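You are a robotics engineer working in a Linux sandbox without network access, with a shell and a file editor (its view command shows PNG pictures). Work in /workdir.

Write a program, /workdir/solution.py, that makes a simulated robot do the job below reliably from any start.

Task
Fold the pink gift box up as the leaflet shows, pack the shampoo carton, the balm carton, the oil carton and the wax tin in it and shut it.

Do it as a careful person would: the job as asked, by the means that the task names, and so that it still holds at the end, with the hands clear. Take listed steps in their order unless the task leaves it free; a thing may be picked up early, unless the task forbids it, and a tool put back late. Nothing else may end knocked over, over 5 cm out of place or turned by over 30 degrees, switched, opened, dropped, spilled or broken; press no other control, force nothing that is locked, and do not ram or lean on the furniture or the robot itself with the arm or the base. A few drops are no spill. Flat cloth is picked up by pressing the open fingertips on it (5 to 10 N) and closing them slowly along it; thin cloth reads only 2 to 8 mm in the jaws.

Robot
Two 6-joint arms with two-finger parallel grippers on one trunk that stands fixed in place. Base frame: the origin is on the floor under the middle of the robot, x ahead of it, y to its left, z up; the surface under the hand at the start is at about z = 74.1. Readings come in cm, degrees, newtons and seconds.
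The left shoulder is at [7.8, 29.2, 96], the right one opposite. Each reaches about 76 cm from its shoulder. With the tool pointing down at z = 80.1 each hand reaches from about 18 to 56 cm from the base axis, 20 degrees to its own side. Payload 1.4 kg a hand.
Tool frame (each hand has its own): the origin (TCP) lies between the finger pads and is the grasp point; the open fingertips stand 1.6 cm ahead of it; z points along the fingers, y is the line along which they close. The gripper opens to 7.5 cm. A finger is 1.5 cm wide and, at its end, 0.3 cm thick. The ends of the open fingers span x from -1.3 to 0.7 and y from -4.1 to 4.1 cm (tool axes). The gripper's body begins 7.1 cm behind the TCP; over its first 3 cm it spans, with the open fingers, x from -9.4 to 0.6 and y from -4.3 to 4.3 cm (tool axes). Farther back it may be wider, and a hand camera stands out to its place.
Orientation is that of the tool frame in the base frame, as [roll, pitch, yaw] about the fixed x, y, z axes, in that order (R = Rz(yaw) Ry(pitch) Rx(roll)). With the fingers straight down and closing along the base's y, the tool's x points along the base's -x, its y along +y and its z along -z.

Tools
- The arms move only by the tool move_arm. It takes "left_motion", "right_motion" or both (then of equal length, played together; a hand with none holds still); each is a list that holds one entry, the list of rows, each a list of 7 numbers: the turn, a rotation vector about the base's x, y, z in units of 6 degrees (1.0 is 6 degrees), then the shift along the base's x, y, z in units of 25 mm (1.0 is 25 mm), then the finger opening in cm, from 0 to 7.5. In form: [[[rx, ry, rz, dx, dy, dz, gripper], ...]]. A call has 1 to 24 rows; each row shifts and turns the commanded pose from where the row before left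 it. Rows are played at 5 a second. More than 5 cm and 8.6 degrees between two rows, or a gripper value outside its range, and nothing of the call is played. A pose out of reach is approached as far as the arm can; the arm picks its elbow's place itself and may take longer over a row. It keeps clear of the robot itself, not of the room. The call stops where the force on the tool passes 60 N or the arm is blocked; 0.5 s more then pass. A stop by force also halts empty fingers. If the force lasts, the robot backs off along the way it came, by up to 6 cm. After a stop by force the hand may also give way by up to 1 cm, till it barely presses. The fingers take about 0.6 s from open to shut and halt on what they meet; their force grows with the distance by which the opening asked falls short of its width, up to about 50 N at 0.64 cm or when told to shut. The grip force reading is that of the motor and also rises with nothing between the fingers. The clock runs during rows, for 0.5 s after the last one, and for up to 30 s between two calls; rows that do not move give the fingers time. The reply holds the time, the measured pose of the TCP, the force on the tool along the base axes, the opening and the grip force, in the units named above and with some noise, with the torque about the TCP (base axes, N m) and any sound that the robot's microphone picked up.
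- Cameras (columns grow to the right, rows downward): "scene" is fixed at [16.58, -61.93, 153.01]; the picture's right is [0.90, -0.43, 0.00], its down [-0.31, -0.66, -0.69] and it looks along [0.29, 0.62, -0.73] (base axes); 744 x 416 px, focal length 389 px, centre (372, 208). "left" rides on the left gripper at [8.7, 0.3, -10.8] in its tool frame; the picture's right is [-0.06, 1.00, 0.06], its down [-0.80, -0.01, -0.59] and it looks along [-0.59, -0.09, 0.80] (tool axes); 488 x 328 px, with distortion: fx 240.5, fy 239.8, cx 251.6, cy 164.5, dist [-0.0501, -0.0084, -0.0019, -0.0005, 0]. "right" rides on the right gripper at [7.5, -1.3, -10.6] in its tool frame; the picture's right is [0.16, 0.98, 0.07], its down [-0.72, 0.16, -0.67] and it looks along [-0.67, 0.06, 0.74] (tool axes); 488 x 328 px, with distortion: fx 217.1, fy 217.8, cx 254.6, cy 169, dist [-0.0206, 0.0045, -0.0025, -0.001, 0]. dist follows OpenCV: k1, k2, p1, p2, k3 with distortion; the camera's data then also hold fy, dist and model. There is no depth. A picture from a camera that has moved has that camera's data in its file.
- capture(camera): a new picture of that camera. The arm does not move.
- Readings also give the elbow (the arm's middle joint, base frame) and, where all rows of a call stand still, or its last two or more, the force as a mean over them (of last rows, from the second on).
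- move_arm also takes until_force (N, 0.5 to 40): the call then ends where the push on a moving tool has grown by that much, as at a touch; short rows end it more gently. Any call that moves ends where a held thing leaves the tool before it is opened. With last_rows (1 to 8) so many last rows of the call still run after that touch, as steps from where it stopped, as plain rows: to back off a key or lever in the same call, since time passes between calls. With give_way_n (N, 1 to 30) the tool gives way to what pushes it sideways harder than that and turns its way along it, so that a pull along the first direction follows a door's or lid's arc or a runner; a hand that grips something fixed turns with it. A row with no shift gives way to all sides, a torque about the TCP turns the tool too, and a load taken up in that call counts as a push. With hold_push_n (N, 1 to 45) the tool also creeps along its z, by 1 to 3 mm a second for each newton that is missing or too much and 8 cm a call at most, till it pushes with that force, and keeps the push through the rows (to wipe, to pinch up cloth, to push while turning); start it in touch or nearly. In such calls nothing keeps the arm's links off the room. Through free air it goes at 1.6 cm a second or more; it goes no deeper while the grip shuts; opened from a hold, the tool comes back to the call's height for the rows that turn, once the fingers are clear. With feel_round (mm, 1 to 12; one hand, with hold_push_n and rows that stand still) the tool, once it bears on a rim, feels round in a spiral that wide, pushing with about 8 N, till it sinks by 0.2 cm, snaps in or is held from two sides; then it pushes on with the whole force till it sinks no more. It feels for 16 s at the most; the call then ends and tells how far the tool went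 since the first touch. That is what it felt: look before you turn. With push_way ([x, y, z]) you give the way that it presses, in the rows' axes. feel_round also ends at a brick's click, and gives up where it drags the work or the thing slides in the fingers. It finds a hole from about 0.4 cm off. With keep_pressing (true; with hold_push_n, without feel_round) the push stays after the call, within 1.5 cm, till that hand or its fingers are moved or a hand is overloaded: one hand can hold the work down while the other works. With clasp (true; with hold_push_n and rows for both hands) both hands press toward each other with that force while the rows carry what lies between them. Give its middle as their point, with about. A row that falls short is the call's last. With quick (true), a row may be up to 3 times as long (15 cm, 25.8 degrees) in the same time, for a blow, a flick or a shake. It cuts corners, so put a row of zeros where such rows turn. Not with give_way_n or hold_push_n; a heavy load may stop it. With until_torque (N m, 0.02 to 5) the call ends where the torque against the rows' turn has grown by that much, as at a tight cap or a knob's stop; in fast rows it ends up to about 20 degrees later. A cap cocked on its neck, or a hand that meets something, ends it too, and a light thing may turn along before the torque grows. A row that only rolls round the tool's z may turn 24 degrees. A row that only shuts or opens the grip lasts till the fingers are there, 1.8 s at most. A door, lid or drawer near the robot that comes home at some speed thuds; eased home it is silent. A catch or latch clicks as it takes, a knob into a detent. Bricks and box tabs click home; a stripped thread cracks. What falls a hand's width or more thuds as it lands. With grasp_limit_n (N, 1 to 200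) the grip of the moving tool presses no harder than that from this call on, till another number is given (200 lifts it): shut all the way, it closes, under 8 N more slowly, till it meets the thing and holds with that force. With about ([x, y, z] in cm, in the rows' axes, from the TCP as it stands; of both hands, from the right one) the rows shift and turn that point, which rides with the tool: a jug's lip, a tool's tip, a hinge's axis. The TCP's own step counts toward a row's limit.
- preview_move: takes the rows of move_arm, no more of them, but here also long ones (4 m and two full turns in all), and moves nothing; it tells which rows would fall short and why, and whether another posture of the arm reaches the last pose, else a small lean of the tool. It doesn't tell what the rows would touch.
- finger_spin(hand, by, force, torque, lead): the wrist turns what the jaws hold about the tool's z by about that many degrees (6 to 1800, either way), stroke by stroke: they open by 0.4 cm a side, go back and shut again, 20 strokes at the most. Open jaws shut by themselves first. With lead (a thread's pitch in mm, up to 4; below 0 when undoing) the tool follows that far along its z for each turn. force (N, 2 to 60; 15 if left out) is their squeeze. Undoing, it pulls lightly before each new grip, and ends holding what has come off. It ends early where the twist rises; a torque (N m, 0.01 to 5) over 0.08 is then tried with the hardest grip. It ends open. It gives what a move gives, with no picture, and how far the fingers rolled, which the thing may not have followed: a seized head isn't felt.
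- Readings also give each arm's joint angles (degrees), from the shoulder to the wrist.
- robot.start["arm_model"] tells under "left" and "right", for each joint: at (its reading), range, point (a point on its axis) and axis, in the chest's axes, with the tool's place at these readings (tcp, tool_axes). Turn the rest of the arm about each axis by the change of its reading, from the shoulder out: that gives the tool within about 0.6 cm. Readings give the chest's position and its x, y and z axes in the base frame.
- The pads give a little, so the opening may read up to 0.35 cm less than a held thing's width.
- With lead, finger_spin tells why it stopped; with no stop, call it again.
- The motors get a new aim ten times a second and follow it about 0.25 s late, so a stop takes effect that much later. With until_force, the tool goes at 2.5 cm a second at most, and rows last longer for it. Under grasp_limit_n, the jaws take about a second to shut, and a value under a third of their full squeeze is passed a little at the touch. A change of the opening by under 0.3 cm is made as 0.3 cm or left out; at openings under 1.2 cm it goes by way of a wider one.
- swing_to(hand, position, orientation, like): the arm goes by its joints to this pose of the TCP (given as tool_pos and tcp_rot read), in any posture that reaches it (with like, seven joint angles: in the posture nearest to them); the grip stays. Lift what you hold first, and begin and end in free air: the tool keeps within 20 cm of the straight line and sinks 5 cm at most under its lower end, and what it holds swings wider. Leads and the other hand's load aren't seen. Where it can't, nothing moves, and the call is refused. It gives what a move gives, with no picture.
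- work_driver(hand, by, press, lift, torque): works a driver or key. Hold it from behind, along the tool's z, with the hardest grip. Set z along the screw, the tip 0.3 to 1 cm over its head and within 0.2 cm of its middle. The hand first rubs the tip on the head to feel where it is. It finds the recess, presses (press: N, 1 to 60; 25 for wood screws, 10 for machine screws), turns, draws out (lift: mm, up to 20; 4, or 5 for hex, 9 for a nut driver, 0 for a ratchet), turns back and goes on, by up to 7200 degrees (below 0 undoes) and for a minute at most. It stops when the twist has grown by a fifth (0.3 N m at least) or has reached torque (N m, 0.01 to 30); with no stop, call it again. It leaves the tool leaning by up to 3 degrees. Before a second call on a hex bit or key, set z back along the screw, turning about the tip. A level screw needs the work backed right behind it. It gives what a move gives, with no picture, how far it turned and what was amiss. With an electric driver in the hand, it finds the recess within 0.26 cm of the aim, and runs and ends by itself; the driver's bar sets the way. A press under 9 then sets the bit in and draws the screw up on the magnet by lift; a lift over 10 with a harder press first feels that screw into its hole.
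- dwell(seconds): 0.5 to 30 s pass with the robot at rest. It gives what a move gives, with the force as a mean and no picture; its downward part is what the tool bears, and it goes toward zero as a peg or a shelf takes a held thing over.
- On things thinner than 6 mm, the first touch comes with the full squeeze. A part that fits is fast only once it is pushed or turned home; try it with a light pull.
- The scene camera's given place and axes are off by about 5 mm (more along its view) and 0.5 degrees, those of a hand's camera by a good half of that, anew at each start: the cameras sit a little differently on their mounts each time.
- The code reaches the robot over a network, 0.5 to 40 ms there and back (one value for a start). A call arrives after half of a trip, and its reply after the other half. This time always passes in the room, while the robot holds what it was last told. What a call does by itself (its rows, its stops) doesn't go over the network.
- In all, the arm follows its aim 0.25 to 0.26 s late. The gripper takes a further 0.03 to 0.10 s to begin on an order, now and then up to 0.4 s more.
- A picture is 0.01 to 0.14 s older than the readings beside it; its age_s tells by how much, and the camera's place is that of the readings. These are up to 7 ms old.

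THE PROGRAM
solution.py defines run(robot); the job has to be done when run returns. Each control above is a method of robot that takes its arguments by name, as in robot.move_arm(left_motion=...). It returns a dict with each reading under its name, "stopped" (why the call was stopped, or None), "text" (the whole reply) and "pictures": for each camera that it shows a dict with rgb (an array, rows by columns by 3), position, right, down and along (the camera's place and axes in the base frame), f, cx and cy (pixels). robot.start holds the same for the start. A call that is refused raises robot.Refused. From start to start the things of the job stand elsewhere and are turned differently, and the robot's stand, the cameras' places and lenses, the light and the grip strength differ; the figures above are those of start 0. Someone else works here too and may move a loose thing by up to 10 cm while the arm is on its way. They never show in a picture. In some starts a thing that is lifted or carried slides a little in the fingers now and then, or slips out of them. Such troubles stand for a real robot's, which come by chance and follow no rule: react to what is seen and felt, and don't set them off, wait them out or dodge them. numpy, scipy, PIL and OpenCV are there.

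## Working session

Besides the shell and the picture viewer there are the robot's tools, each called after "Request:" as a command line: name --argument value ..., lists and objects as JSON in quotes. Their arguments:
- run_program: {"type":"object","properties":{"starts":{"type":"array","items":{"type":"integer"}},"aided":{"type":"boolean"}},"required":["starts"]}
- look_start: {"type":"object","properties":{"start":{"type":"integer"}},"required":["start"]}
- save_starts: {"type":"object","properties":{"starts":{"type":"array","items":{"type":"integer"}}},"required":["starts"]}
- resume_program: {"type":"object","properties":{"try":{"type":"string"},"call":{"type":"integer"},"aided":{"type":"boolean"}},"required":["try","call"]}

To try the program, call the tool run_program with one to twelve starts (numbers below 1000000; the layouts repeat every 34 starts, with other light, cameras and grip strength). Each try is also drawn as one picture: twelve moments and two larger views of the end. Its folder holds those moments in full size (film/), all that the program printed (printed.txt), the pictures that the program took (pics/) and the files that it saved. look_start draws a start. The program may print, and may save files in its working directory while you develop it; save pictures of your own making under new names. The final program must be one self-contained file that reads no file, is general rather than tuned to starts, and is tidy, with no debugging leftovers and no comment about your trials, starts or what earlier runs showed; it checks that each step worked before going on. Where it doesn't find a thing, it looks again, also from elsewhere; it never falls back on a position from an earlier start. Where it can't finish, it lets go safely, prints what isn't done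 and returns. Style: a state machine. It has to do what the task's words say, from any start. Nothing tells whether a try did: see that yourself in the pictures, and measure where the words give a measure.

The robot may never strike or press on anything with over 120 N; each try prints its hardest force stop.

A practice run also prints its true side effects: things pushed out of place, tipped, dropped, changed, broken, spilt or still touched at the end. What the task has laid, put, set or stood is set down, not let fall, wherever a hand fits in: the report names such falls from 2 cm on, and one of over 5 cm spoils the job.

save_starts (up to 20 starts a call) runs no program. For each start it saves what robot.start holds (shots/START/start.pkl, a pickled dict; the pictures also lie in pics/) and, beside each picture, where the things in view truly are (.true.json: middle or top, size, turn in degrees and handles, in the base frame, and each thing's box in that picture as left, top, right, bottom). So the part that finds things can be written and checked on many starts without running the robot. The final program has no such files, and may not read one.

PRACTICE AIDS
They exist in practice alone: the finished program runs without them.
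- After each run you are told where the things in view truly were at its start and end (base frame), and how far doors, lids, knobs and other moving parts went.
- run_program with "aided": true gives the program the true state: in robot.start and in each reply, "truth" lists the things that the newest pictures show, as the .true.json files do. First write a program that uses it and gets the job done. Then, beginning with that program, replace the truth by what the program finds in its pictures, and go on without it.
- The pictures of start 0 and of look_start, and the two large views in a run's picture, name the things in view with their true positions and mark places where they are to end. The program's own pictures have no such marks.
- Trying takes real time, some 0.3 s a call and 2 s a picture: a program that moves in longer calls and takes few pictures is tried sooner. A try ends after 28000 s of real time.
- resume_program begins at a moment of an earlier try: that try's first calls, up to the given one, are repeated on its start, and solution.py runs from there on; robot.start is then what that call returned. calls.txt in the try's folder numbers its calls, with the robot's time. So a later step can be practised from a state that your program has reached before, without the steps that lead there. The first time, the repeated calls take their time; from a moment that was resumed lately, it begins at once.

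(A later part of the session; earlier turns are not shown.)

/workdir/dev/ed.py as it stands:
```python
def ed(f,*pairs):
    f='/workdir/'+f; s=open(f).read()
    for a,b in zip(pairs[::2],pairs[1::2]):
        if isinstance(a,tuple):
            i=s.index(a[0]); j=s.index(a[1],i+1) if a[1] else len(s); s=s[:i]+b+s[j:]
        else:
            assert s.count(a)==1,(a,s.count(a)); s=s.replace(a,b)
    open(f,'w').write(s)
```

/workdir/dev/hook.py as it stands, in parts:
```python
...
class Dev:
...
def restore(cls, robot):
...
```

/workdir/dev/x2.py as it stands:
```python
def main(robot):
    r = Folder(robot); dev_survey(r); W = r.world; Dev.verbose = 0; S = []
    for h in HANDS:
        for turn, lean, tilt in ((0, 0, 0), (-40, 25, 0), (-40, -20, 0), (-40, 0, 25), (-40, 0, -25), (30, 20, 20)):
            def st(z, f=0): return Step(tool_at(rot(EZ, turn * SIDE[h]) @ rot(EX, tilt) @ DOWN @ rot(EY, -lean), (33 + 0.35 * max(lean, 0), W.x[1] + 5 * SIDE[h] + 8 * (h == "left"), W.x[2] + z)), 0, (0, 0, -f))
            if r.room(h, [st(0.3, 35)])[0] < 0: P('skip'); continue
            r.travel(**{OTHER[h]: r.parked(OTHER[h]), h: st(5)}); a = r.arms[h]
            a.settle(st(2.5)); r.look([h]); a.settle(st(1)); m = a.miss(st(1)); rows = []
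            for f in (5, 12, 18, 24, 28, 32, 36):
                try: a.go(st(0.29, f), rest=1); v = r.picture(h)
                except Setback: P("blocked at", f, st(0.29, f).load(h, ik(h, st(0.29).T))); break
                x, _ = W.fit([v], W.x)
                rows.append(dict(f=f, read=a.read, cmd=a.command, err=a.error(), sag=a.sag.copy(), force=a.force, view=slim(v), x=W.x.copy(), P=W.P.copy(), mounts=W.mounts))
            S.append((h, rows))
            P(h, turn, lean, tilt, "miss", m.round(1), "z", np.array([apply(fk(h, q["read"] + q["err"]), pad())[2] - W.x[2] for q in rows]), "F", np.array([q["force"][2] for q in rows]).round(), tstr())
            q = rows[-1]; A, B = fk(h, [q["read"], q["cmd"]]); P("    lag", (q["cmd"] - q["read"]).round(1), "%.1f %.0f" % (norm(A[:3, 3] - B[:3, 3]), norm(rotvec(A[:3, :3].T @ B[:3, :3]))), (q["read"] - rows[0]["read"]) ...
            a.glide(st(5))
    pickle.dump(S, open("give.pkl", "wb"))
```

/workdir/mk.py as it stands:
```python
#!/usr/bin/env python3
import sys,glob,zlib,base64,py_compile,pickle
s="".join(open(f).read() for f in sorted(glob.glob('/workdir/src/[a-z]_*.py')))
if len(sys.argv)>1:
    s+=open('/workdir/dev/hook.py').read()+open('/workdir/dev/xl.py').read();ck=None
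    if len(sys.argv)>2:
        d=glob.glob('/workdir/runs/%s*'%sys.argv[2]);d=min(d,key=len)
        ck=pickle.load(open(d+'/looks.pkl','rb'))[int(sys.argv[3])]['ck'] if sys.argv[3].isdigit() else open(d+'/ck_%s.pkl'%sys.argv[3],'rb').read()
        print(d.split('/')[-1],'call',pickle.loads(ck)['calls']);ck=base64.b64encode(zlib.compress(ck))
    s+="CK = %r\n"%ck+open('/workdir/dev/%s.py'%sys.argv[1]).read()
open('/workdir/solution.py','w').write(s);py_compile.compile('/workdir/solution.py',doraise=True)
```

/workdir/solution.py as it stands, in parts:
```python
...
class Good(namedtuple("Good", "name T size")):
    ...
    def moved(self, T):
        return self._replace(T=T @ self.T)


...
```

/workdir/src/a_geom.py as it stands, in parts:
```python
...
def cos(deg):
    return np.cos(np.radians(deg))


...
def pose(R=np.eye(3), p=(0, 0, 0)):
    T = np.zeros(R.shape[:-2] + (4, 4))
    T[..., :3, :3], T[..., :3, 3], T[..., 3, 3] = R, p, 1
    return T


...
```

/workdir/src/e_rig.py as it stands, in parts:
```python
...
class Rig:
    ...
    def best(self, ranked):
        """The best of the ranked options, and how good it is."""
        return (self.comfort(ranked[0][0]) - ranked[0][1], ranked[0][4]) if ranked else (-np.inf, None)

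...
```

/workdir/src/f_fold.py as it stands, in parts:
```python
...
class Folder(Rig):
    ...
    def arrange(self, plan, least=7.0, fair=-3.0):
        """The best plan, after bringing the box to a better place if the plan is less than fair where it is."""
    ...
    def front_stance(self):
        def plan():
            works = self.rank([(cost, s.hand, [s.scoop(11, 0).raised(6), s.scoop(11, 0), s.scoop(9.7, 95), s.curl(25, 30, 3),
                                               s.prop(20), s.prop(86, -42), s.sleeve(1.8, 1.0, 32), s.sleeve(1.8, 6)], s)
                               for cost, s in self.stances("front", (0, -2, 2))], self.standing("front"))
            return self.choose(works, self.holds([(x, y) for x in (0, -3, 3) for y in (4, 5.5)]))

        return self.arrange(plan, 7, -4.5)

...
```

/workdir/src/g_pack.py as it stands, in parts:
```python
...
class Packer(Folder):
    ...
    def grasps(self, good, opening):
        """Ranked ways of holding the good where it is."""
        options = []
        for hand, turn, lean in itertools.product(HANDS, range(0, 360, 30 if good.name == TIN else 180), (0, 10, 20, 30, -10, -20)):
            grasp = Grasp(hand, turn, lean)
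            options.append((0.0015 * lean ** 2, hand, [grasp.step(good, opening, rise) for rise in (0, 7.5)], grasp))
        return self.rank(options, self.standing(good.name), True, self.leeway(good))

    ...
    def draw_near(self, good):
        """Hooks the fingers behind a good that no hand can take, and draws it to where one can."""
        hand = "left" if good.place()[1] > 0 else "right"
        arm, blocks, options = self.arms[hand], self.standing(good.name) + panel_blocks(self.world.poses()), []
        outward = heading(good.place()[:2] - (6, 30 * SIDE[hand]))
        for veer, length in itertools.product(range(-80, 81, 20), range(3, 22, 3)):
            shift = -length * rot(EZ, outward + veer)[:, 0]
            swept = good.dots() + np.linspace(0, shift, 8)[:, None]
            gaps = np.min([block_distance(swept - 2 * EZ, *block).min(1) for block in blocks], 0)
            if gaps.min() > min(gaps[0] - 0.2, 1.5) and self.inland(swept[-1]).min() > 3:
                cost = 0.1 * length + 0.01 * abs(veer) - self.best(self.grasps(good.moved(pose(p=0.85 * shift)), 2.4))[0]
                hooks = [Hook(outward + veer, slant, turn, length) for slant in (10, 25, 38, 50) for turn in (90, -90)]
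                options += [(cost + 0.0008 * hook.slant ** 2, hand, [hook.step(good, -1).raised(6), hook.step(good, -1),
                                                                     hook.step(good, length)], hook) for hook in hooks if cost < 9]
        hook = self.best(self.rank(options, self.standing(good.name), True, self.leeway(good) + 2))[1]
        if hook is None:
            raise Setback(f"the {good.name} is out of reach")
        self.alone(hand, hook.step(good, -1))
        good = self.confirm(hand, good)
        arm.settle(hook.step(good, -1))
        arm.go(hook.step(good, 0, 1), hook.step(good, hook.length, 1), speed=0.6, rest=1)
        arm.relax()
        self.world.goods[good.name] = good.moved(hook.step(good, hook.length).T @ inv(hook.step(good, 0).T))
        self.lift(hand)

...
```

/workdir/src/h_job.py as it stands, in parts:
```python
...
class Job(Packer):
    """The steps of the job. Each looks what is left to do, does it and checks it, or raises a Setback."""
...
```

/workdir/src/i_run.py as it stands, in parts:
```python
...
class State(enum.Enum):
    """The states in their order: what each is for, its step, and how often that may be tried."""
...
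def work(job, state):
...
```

```bash
cd /workdir && df -h . | tail -1; du -sh runs; python3 - <<'E'
exec(open('dev/ed.py').read())
ed('src/f_fold.py','return self.arrange(plan, 7, -4.5)','return self.arrange(plan, 7, -7.5)')
ed('src/g_pack.py','''                cost = 0.1 * length + 0.01 * abs(veer) - self.best(self.grasps(good.moved(pose(p=0.85 * shift)), 2.4))[0]
''','''                ease = self.best(self.grasps(good.moved(pose(p=0.85 * shift)), 2.4))[0]
                cost = min(0.1 * length + 0.01 * abs(veer) - ease, 16 - 0.4 * length * cos(veer))
''', ' for hook in hooks if cost < 9]', ' for hook in hooks]')
E
cat > dev/x1.py <<'E'
def main(robot):
    Dev.cheat = False; Dev.verbose = 0; Dev.maxfails = 7; Dev.until = None
    work(restore(Job, robot) if CK else Job(robot), State[START])
E
python3 - <<'E'
s=open('/workdir/mk.py').read()
s=s.replace('''s+="CK = %r\\n"%ck+''','''s+="CK = %r\\nSTART = %r\\n"%(ck,sys.argv[4] if len(sys.argv)>4 else "SURVEY")+''')
open('/workdir/mk.py','w').write(s)
E
sed 's/verbose = 0/verbose = 1/; s/maxfails = 7/maxfails = 0/' dev/x1.py > dev/x2.py; ./mk.py x1; cat dev/brief.py; cat o.sh f.sh
```

```text
/dev/vda        252G  3.1G   79G   4% /
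1.6G	runs
import sys,re,glob
ds=sorted(glob.glob('/workdir/runs/*'));run=sys.argv[1] if len(sys.argv)>1 else ds[-1].split('/')[-1][:3]
for d in sorted(glob.glob(f'/workdir/runs/{run}*')):
    print('#####',d.split('/')[-1],end='')
    for l in open(d+'/out.txt'):
        l=re.sub(' +',' ',l).strip().replace('[ ','[');w=l.split()
        if not w or w[0] in('cpu','press','ratchet','turn_ear','stroke_front','bear_down'): continue
        if w[0]=='==': print('\n'+w[1]+':',end=' ')
        elif w[0]=='CK': print('OK',w[2],w[-1],end=' ')
        elif w[0].startswith('look#'):
            e=[float(x) for x in re.search(r'\[(.*?)\]',l)[1].split()]
            print(w[0][4:],*([w[3]] if float(w[3])<.5 else []),*([e] if max(map(abs,e[:3]))>3 else []),l.split(']')[1].strip(),end=' ')
        elif w[0] in('crack','poke_ear'): print(w[0][:4].upper(),w[1][0],*w[-4:][w[0]!='crack':][:3],end=' ')
        elif w[0]=='>>': print('>>',l[3:90],end=' ')
        else: print(('\n' if w[0] in('END','Traceback','File') else '')+l[:170],end=' ')
    print()
#!/bin/bash
sed 's/  */ /g; s/\[ /[/g' $(ls -d /workdir/runs/${1}* | tail -1)/out.txt
#!/bin/bash
sed 's/  */ /g; s/\[ /[/g; s/ \]/]/g' $(ls -d /workdir/runs/${1}* | awk '{print length, $0}' | sort -n | head -1 | cut -d' ' -f2)/full.txt | sed -n "/look#$2 /,/look#$3 /p" | cut -c1-140
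```

Request:
run_program --starts '[0,2,3,7,9,11]' --aided true

```text
start 0: the program ran to its end; ended at 1065 s after 783 calls; force stops 0; side effects: care box hangs over the edge; picture: runs/072_start0/film.png
truly, at the start (base frame, cm): pink gift box middle [38.3, 9.2, 74.3], turned -1.0 degrees; shampoo carton middle [31.4, -34.0, 75.3], turned 80.0 degrees; pink gift box inside top [38.3, 9.3, 74.4], turned -1.0 degrees; balm carton middle [53.5, 40.6, 75.2], turned -16.0 degrees; oil carton middle [43.0, -28.4, 75.3], turned -88.0 degrees; wax tin middle [27.4, 40.7, 75.3], turned -11.0 degrees; pink gift box left front ear middle [26.6, -1.4, 74.3], turned to -0.0 degrees (shut 90.0, open 0.0); pink gift box left back ear middle [27.0, 19.8, 74.3], turned to 0.0 degrees (shut 90.0, open 0.0); pink gift box inner wall middle [38.0, -6.7, 74.3], turned to 0.0 degrees (shut 90.0, open 0.0); pink gift box wall top middle [38.0, -4.1, 74.3], turned to -0.0 degrees (shut 90.0, open 0.0); pink gift box left side middle [26.7, 9.4, 74.3], turned to 0.0 degrees (shut 90.0, open 0.0); pink gift box back wall middle [38.5, 19.7, 74.3], turned to -0.0 degrees (shut 90.0, open 0.0); pink gift box front wall middle [38.1, -1.4, 74.3], turned to -0.0 degrees (shut 90.0, open 0.0); pink gift box left lid wing middle [28.1, 30.2, 74.3], turned to 0.0 degrees (shut 90.0, open 0.0); pink gift box lid middle [38.6, 29.7, 74.3], turned to 0.0 degrees (shut 90.0, open 0.0); pink gift box right back ear middle [50.0, 19.4, 74.3], turned to 0.0 degrees (shut 90.0, open 0.0)
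truly, at the end (base frame, cm): pink gift box middle [29.9, 5.9, 74.3], turned 18.0 degrees; shampoo carton middle [31.4, -34.0, 75.3], turned 80.0 degrees; pink gift box inside top [29.8, 6.0, 74.5], turned 18.0 degrees; balm carton middle [53.5, 40.6, 75.2], turned -16.0 degrees; oil carton middle [43.0, -28.4, 75.3], turned -88.0 degrees; wax tin middle [24.3, 41.5, 75.3], turned -34.0 degrees; pink gift box right lid wing middle [33.6, 28.9, 74.3], turned to 0.1 degrees (shut 90.0, open 0.0); pink gift box lid flap middle [20.8, 34.5, 74.3], turned to 0.0 degrees (shut 90.0, open 0.0); pink gift box right back ear middle [35.8, 18.7, 76.6], turned to -1.0 degrees (shut 90.0, open 0.0); pink gift box lid middle [23.6, 25.4, 74.3], turned to -0.0 degrees (shut 90.0, open 0.0); pink gift box back wall middle [26.7, 15.9, 74.3], turned to 0.0 degrees (shut 90.0, open 0.0); pink gift box right side middle [38.9, 8.7, 76.6], turned to 81.7 degrees (shut 90.0, open 0.0); pink gift box inner wall middle [34.7, -9.2, 74.3], turned to -0.0 degrees (shut 90.0, open 0.0); pink gift box left front ear middle [24.0, -7.3, 76.6], turned to -0.8 degrees (shut 90.0, open 0.0); pink gift box wall top middle [33.9, -6.7, 74.3], turned to -0.0 degrees (shut 90.0, open 0.0); pink gift box front wall middle [33.0, -4.2, 74.3], turned to 0.0 degrees (shut 90.0, open 0.0)
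truly, parts that move: pink gift box left front ear turns from 90 (shut) to 0 (open) degrees: -0 at the start, -7.9 to 0.2 on the way, -0.8 at the end; pink gift box left back ear turns from 90 (shut) to 0 (open) degrees: 0 at the start, -1.1 to 0.1 on the way, -0.8 at the end; pink gift box inner wall turns from 90 (shut) to 0 (open) degrees: 0 at the start, 0 to 0 on the way, -0 at the end; pink gift box wall top turns from 90 (shut) to 0 (open) degrees: -0 at the start, -0.1 to -0 on the way, -0 at the end; pink gift box left side turns from 90 (shut) to 0 (open) degrees: 0 at the start, 0 to 137.8 on the way, 81.3 at the end; pink gift box back wall turns from 90 (shut) to 0 (open) degrees: -0 at the start, -0.4 to 0.2 on the way, 0 at the end; pink gift box front wall turns from 90 (shut) to 0 (open) degrees: -0 at the start, -0 to 0.4 on the way, 0 at the end; pink gift box left lid wing turns from 90 (shut) to 0 (open) degrees: 0 at the start, 0 to 0 on the way, 0 at the end

start 2: the program ran to its end; ended at 923 s after 679 calls; force stops 0; side effects: none; picture: runs/072_start2/film.png
truly, at the start (base frame, cm): pink gift box middle [42.8, 0.7, 74.9], turned 31.0 degrees; shampoo carton middle [45.7, -30.6, 75.9], turned -92.0 degrees; pink gift box inside top [42.7, 0.9, 75.1], turned 31.0 degrees; balm carton middle [48.9, 32.6, 76.0], turned 150.0 degrees; oil carton middle [31.9, -34.5, 75.8], turned 99.0 degrees; wax tin middle [33.0, 38.3, 75.9], turned 8.0 degrees; pink gift box left side middle [32.9, -5.2, 74.9], turned to 0.0 degrees (shut 90.0, open 0.0); pink gift box left front ear middle [38.5, -14.4, 74.9], turned to -0.0 degrees (shut 90.0, open 0.0); pink gift box left back ear middle [27.6, 3.8, 74.9], turned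 to 0.0 degrees (shut 90.0, open 0.0); pink gift box left lid wing middle [23.1, 13.2, 74.9], turned to 0.0 degrees (shut 90.0, open 0.0); pink gift box front wall middle [48.2, -8.3, 74.9], turned to -0.0 degrees (shut 90.0, open 0.0); pink gift box wall top middle [49.6, -10.6, 74.9], turned to -0.0 degrees (shut 90.0, open 0.0); pink gift box inner wall middle [50.9, -12.9, 74.9], turned to 0.0 degrees (shut 90.0, open 0.0); pink gift box lid middle [32.3, 18.4, 74.9], turned to 0.0 degrees (shut 90.0, open 0.0); pink gift box back wall middle [37.4, 9.8, 74.9], turned to -0.0 degrees (shut 90.0, open 0.0); pink gift box lid flap middle [27.4, 26.5, 74.9], turned to 0.0 degrees (shut 90.0, open 0.0)
truly, at the end (base frame, cm): pink gift box middle [36.7, -7.3, 74.9], turned -23.0 degrees; shampoo carton middle [45.7, -30.6, 75.9], turned -92.0 degrees; pink gift box inside top [36.8, -7.1, 75.1], turned -23.0 degrees; balm carton middle [48.9, 32.6, 76.0], turned 150.0 degrees; oil carton middle [31.9, -34.5, 75.8], turned 99.0 degrees; wax tin middle [33.0, 38.3, 75.9], turned 8.0 degrees; pink gift box wall top middle [32.3, -17.7, 78.8], turned to 32.6 degrees (shut 90.0, open 0.0); pink gift box inner wall middle [33.1, -15.8, 80.2], turned to 72.7 degrees (shut 90.0, open 0.0); pink gift box front wall middle [32.9, -16.2, 76.7], turned to 48.5 degrees (shut 90.0, open 0.0); pink gift box right front ear middle [39.5, -16.8, 77.4], turned to 92.3 degrees (shut 90.0, open 0.0); pink gift box left lid wing middle [35.2, 16.0, 74.9], turned to 0.1 degrees (shut 90.0, open 0.0); pink gift box left front ear middle [27.7, -11.8, 77.6], turned to 92.4 degrees (shut 90.0, open 0.0); pink gift box lid flap middle [48.5, 20.4, 74.9], turned to 0.0 degrees (shut 90.0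, open 0.0); pink gift box right side middle [45.2, -10.9, 77.3], turned to 87.7 degrees (shut 90.0, open 0.0); pink gift box lid middle [44.8, 11.6, 74.9], turned to 0.0 degrees (shut 90.0, open 0.0); pink gift box left side middle [28.1, -3.6, 77.3], turned to 83.4 degrees (shut 90.0, open 0.0)
truly, parts that move: pink gift box left side turns from 90 (shut) to 0 (open) degrees: 0 at the start, 0 to 144 on the way, 83.4 at the end; pink gift box left front ear turns from 90 (shut) to 0 (open) degrees: -0 at the start, -14.7 to 172 on the way, 92.4 at the end; pink gift box left back ear turns from 90 (shut) to 0 (open) degrees: 0 at the start, -14.9 to 172 on the way, 90.3 at the end; pink gift box left lid wing turns from 90 (shut) to 0 (open) degrees: 0 at the start, 0 to 0.1 on the way, 0.1 at the end; pink gift box front wall turns from 90 (shut) to 0 (open) degrees: -0 at the start, -0.2 to 90.7 on the way, 48.5 at the end; pink gift box wall top turns from 90 (shut) to 0 (open) degrees: -0 at the start, -0.2 to 60 on the way, 32.6 at the end; pink gift box inner wall turns from 90 (shut) to 0 (open) degrees: 0 at the start, 0 to 130.1 on the way, 72.7 at the end; pink gift box lid turns from 90 (shut) to 0 (open) degrees: 0 at the start, -0.1 to 0.2 on the way, 0 at the end

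start 3: the program ran to its end; ended at 1378 s after 1032 calls; force stops 0; side effects: none; picture: runs/072_start3/film.png
truly, at the start (base frame, cm): pink gift box middle [49.9, -13.9, 73.2], turned -13.0 degrees; shampoo carton middle [48.1, -49.8, 74.1], turned -139.0 degrees; pink gift box inside top [50.0, -13.7, 73.3], turned -13.0 degrees; balm carton middle [37.9, -40.8, 74.2], turned 71.0 degrees; oil carton middle [46.8, 24.7, 74.2], turned -68.0 degrees; wax tin middle [65.0, 21.3, 74.1], turned -34.0 degrees; pink gift box left front ear middle [36.3, -21.8, 73.2], turned to -0.0 degrees (shut 90.0, open 0.0); pink gift box left side middle [38.7, -11.3, 73.2], turned to 0.0 degrees (shut 90.0, open 0.0); pink gift box wall top middle [47.0, -26.7, 73.2], turned to -0.0 degrees (shut 90.0, open 0.0); pink gift box front wall middle [47.6, -24.1, 73.2], turned to -0.0 degrees (shut 90.0, open 0.0); pink gift box inner wall middle [46.4, -29.3, 73.2], turned to 0.0 degrees (shut 90.0, open 0.0); pink gift box left back ear middle [41.0, -1.1, 73.2], turned to 0.0 degrees (shut 90.0, open 0.0); pink gift box right front ear middle [58.8, -26.9, 73.2], turned to -0.0 degrees (shut 90.0, open 0.0); pink gift box back wall middle [52.3, -3.6, 73.2], turned to -0.0 degrees (shut 90.0, open 0.0); pink gift box right side middle [61.2, -16.4, 73.2], turned to 0.0 degrees (shut 90.0, open 0.0); pink gift box left lid wing middle [44.3, 8.8, 73.2], turned to 0.0 degrees (shut 90.0, open 0.0)
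truly, at the end (base frame, cm): pink gift box wall top middle [49.4, -15.3, 77.9], turned to 82.0 degrees (shut 90.0, open 0.0); pink gift box left side middle [38.4, -10.5, 75.5], turned to 90.0 degrees (shut 90.0, open 0.0); pink gift box front wall middle [49.5, -15.6, 75.5], turned to 89.5 degrees (shut 90.0, open 0.0); pink gift box left lid wing middle [38.8, -9.8, 75.7], turned to 94.8 degrees (shut 90.0, open 0.0); pink gift box inner wall middle [49.3, -15.0, 75.7], turned to 97.4 degrees (shut 90.0, open 0.0); pink gift box lid middle [46.9, -7.1, 77.5], turned to 94.9 degrees (shut 90.0, open 0.0); pink gift box back wall middle [44.7, 0.1, 75.5], turned to 87.5 degrees (shut 90.0, open 0.0); pink gift box right side middle [55.9, -5.1, 75.5], turned to 89.7 degrees (shut 90.0, open 0.0)
truly, parts that move: pink gift box left front ear turns from 90 (shut) to 0 (open) degrees: -0 at the start, -17.3 to 172 on the way, 89.6 at the end; pink gift box left side turns from 90 (shut) to 0 (open) degrees: 0 at the start, 0 to 144.5 on the way, 90 at the end; pink gift box wall top turns from 90 (shut) to 0 (open) degrees: -0 at the start, -0.1 to 121.5 on the way, 82 at the end; pink gift box front wall turns from 90 (shut) to 0 (open) degrees: -0 at the start, -6.8 to 90.8 on the way, 89.5 at the end; pink gift box inner wall turns from 90 (shut) to 0 (open) degrees: 0 at the start, 0 to 108.9 on the way, 97.4 at the end; pink gift box left back ear turns from 90 (shut) to 0 (open) degrees: 0 at the start, -17.6 to 172 on the way, 91.9 at the end; pink gift box right front ear turns from 90 (shut) to 0 (open) degrees: -0 at the start, -20.4 to 172 on the way, 89.6 at the end; pink gift box back wall turns from 90 (shut) to 0 (open) degrees: -0 at the start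, -0.3 to 90.6 on the way, 87.5 at the end

start 7: the program ran to its end; ended at 1398 s after 1029 calls; force stops 0; side effects: none; picture: runs/072_start7/film.png
truly, at the start (base frame, cm): pink gift box middle [42.9, -13.0, 73.2], turned -7.0 degrees; shampoo carton middle [51.4, 25.7, 74.2], turned 101.0 degrees; pink gift box inside top [42.9, -12.8, 73.4], turned -7.0 degrees; balm carton middle [32.1, -44.4, 74.2], turned 142.0 degrees; oil carton middle [49.6, -45.5, 74.2], turned 173.0 degrees; wax tin middle [32.4, 30.9, 74.1], turned 36.0 degrees; pink gift box inner wall middle [40.9, -28.7, 73.2], turned to 0.0 degrees (shut 90.0, open 0.0); pink gift box wall top middle [41.3, -26.1, 73.2], turned to -0.0 degrees (shut 90.0, open 0.0); pink gift box left front ear middle [30.1, -22.3, 73.2], turned to -0.0 degrees (shut 90.0, open 0.0); pink gift box front wall middle [41.6, -23.4, 73.2], turned to -0.0 degrees (shut 90.0, open 0.0); pink gift box left back ear middle [32.7, -1.2, 73.2], turned to 0.0 degrees (shut 90.0, open 0.0); pink gift box left lid wing middle [34.9, 9.0, 73.2], turned to 0.0 degrees (shut 90.0, open 0.0); pink gift box right front ear middle [53.0, -25.0, 73.2], turned to -0.0 degrees (shut 90.0, open 0.0); pink gift box left side middle [31.4, -11.6, 73.2], turned to 0.0 degrees (shut 90.0, open 0.0); pink gift box back wall middle [44.1, -2.5, 73.2], turned to -0.0 degrees (shut 90.0, open 0.0); pink gift box lid middle [45.3, 7.4, 73.2], turned to 0.0 degrees (shut 90.0, open 0.0)
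truly, at the end (base frame, cm): pink gift box inside top [40.4, -16.1, 73.4], turned 3.0 degrees; pink gift box wall top middle [40.8, -24.1, 78.0], turned to 84.1 degrees (shut 90.0, open 0.0); pink gift box front wall middle [40.8, -24.4, 75.6], turned to 89.4 degrees (shut 90.0, open 0.0); pink gift box inner wall middle [40.8, -23.7, 75.7], turned to 95.0 degrees (shut 90.0, open 0.0); pink gift box lid flap middle [40.7, -23.2, 75.4], turned to 84.7 degrees (shut 90.0, open 0.0); pink gift box left side middle [31.3, -16.7, 75.6], turned to 89.7 degrees (shut 90.0, open 0.0); pink gift box left lid wing middle [31.7, -16.2, 75.8], turned to 88.7 degrees (shut 90.0, open 0.0); pink gift box lid middle [40.4, -15.5, 77.6], turned to 95.0 degrees (shut 90.0, open 0.0); pink gift box right side middle [49.6, -15.8, 75.6], turned to 89.6 degrees (shut 90.0, open 0.0); pink gift box back wall middle [40.0, -8.0, 75.6], turned to 87.5 degrees (shut 90.0, open 0.0); leaflet middle [69.0, -14.1, 86.4], turned -91.0 degrees
truly, parts that move: pink gift box inner wall turns from 90 (shut) to 0 (open) degrees: 0 at the start, 0 to 107.7 on the way, 95 at the end; pink gift box wall top turns from 90 (shut) to 0 (open) degrees: -0 at the start, -0 to 112.5 on the way, 84.1 at the end; pink gift box left front ear turns from 90 (shut) to 0 (open) degrees: -0 at the start, -26.9 to 172 on the way, 89.6 at the end; pink gift box front wall turns from 90 (shut) to 0 (open) degrees: -0 at the start, -0.1 to 90.7 on the way, 89.4 at the end; pink gift box left back ear turns from 90 (shut) to 0 (open) degrees: 0 at the start, -27.2 to 172 on the way, 89.6 at the end; pink gift box left lid wing turns from 90 (shut) to 0 (open) degrees: 0 at the start, 0 to 157 on the way, 88.7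 at the end; pink gift box right front ear turns from 90 (shut) to 0 (open) degrees: -0 at the start, -12.7 to 172 on the way, 89.6 at the end; pink gift box left side turns from 90 (shut) to 0 (open) degrees: 0 at the start, 0 to 148.1 on the way, 89.7 at the end

start 9: the program ran to its end; ended at 1307 s after 1047 calls; force stops 1, the hardest at 227 N; side effects: care box is still touched; care box inner is still touched; picture: runs/072_start9/film.png
truly, at the start (base frame, cm): pink gift box middle [49.7, -18.2, 73.7], turned 14.0 degrees; shampoo carton middle [53.4, -48.6, 74.6], turned -161.0 degrees; pink gift box inside top [49.7, -18.0, 73.9], turned 14.0 degrees; balm carton middle [37.5, -41.7, 74.7], turned 120.0 degrees; oil carton middle [52.2, 34.4, 74.7], turned -68.0 degrees; wax tin middle [42.3, 24.9, 74.6], turned -5.0 degrees; pink gift box left lid wing middle [34.5, -0.6, 73.7], turned to 0.0 degrees (shut 90.0, open 0.0); pink gift box left side middle [38.6, -21.0, 73.7], turned to 0.0 degrees (shut 90.0, open 0.0); pink gift box lid flap middle [42.4, 11.0, 73.7], turned to 0.0 degrees (shut 90.0, open 0.0); pink gift box left back ear middle [36.0, -10.9, 73.7], turned to 0.0 degrees (shut 90.0, open 0.0); pink gift box left front ear middle [41.2, -31.4, 73.7], turned to -0.0 degrees (shut 90.0, open 0.0); pink gift box lid middle [44.7, 1.7, 73.7], turned to 0.0 degrees (shut 90.0, open 0.0); pink gift box front wall middle [52.3, -28.4, 73.7], turned to -0.0 degrees (shut 90.0, open 0.0); pink gift box back wall middle [47.2, -8.0, 73.7], turned to -0.0 degrees (shut 90.0, open 0.0); pink gift box wall top middle [52.9, -31.0, 73.7], turned to -0.0 degrees (shut 90.0, open 0.0); pink gift box inner wall middle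 [53.6, -33.6, 73.7], turned to 0.0 degrees (shut 90.0, open 0.0)
truly, at the end (base frame, cm): pink gift box middle [45.6, -16.1, 73.7], turned 8.0 degrees; shampoo carton middle [53.4, -48.6, 74.6], turned -161.0 degrees; pink gift box inside top [45.6, -16.0, 73.9], turned 8.0 degrees; balm carton middle [37.5, -41.7, 74.7], turned 120.0 degrees; oil carton middle [52.2, 34.4, 74.7], turned -68.0 degrees; pink gift box front wall middle [46.8, -24.3, 76.1], turned to 86.9 degrees (shut 90.0, open 0.0); pink gift box inner wall middle [46.6, -22.7, 77.0], turned to 106.6 degrees (shut 90.0, open 0.0); pink gift box wall top middle [46.8, -24.2, 78.7], turned to 41.9 degrees (shut 90.0, open 0.0); pink gift box right front ear middle [52.9, -23.0, 76.1], turned to 89.4 degrees (shut 90.0, open 0.0); pink gift box left front ear middle [40.5, -24.8, 76.1], turned to 89.4 degrees (shut 90.0, open 0.0); pink gift box right side middle [54.7, -14.8, 76.1], turned to 89.1 degrees (shut 90.0, open 0.0); pink gift box left side middle [36.5, -17.5, 76.1], turned to 89.1 degrees (shut 90.0, open 0.0); pink gift box right back ear middle [50.9, -7.5, 76.1], turned to 90.4 degrees (shut 90.0, open 0.0); pink gift box left back ear middle [38.0, -9.4, 76.1], turned to 90.4 degrees (shut 90.0, open 0.0); pink gift box back wall middle [44.1, -5.7, 73.7], turned to -0.0 degrees (shut 90.0, open 0.0); pink gift box lid middle [42.6, 4.2, 73.7], turned to -0.0 degrees (shut 90.0, open 0.0)
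truly, parts that move: pink gift box left lid wing turns from 90 (shut) to 0 (open) degrees: 0 at the start, 0 to 0.1 on the way, 0.1 at the end; pink gift box left side turns from 90 (shut) to 0 (open) degrees: 0 at the start, 0 to 148.9 on the way, 89.1 at the end; pink gift box lid flap turns from 90 (shut) to 0 (open) degrees: 0 at the start, 0 to 0.5 on the way, 0.5 at the end; pink gift box left back ear turns from 90 (shut) to 0 (open) degrees: 0 at the start, -30 to 172 on the way, 90.4 at the end; pink gift box left front ear turns from 90 (shut) to 0 (open) degrees: -0 at the start, -29.6 to 172 on the way, 89.4 at the end; pink gift box lid turns from 90 (shut) to 0 (open) degrees: 0 at the start, -0.1 to 5.5 on the way, -0 at the end; pink gift box front wall turns from 90 (shut) to 0 (open) degrees: -0 at the start, -12 to 91.1 on the way, 86.9 at the end; pink gift box back wall turns from 90 (shut) to 0 (open) degrees: -0 at the start, -2.4 to 4.2 on the way, -0 at the end

start 11: the program ran to its end; ended at 762 s after 565 calls; force stops 0; side effects: none; picture: runs/072_start11/film.png
truly, at the start (base frame, cm): pink gift box middle [43.3, 3.4, 73.7], turned 14.0 degrees; shampoo carton middle [36.1, -24.9, 74.7], turned 71.0 degrees; pink gift box inside top [43.3, 3.5, 73.9], turned 14.0 degrees; balm carton middle [55.3, -28.3, 74.7], turned 140.0 degrees; oil carton middle [28.4, 44.2, 74.6], turned -133.0 degrees; wax tin middle [23.3, 48.0, 74.6], turned 124.0 degrees; pink gift box left lid wing middle [28.1, 21.0, 73.7], turned to 0.0 degrees (shut 90.0, open 0.0); pink gift box lid middle [38.4, 23.3, 73.7], turned to 0.0 degrees (shut 90.0, open 0.0); pink gift box left front ear middle [34.8, -9.8, 73.7], turned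 to -0.0 degrees (shut 90.0, open 0.0); pink gift box left side middle [32.2, 0.6, 73.7], turned to 0.0 degrees (shut 90.0, open 0.0); pink gift box back wall middle [40.8, 13.6, 73.7], turned to -0.0 degrees (shut 90.0, open 0.0); pink gift box left back ear middle [29.7, 10.7, 73.7], turned to 0.0 degrees (shut 90.0, open 0.0); pink gift box lid flap middle [36.1, 32.5, 73.7], turned to 0.0 degrees (shut 90.0, open 0.0); pink gift box right lid wing middle [48.5, 26.1, 73.7], turned to 0.0 degrees (shut 90.0, open 0.0); pink gift box front wall middle [45.9, -6.9, 73.7], turned to -0.0 degrees (shut 90.0, open 0.0); pink gift box right back ear middle [52.0, 16.3, 73.7], turned to 0.0 degrees (shut 90.0, open 0.0)
truly, at the end (base frame, cm): pink gift box middle [39.2, 2.6, 73.7], turned 7.0 degrees; shampoo carton middle [36.1, -24.9, 74.7], turned 71.0 degrees; pink gift box inside top [39.2, 2.8, 73.9], turned 7.0 degrees; balm carton middle [55.3, -28.3, 74.7], turned 140.0 degrees; oil carton middle [28.4, 44.2, 74.6], turned -133.0 degrees; wax tin middle [23.3, 48.0, 74.6], turned 124.0 degrees; pink gift box lid flap middle [35.5, 32.5, 73.7], turned to 0.0 degrees (shut 90.0, open 0.0); pink gift box lid middle [36.7, 23.0, 73.7], turned to 0.1 degrees (shut 90.0, open 0.0); pink gift box left lid wing middle [26.2, 22.0, 73.7], turned to 0.1 degrees (shut 90.0, open 0.0); pink gift box right lid wing middle [47.1, 24.6, 73.7], turned to 0.0 degrees (shut 90.0, open 0.0); pink gift box inner wall middle [40.9, -11.1, 78.9], turned to 8.7 degrees (shut 90.0, open 0.0); pink gift box back wall middle [37.9, 13.1, 73.7], turned to -0.2 degrees (shut 90.0, open 0.0); pink gift box wall top middle [40.7, -9.5, 76.7], turned to 9.8 degrees (shut 90.0, open 0.0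); pink gift box left back ear middle [31.5, 9.4, 76.3], turned to 92.4 degrees (shut 90.0, open 0.0); pink gift box right back ear middle [45.1, 11.1, 76.5], turned to 93.3 degrees (shut 90.0, open 0.0); pink gift box left front ear middle [33.7, -5.8, 76.3], turned to 92.3 degrees (shut 90.0, open 0.0)
truly, parts that move: pink gift box left lid wing turns from 90 (shut) to 0 (open) degrees: 0 at the start, 0 to 0.1 on the way, 0.1 at the end; pink gift box lid turns from 90 (shut) to 0 (open) degrees: 0 at the start, -0.1 to 0.1 on the way, 0.1 at the end; pink gift box left front ear turns from 90 (shut) to 0 (open) degrees: -0 at the start, -26.7 to 172 on the way, 92.3 at the end; pink gift box left side turns from 90 (shut) to 0 (open) degrees: 0 at the start, 0 to 148.1 on the way, 84.5 at the end; pink gift box back wall turns from 90 (shut) to 0 (open) degrees: -0 at the start, -0.2 to 1.1 on the way, -0.2 at the end; pink gift box left back ear turns from 90 (shut) to 0 (open) degrees: 0 at the start, -27.1 to 172 on the way, 92.4 at the end; pink gift box lid flap turns from 90 (shut) to 0 (open) degrees: 0 at the start, 0 to 0 on the way, 0 at the end; pink gift box right lid wing turns from 90 (shut) to 0 (open) degrees: 0 at the start, 0 to 0 on the way, 0 at the end
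```

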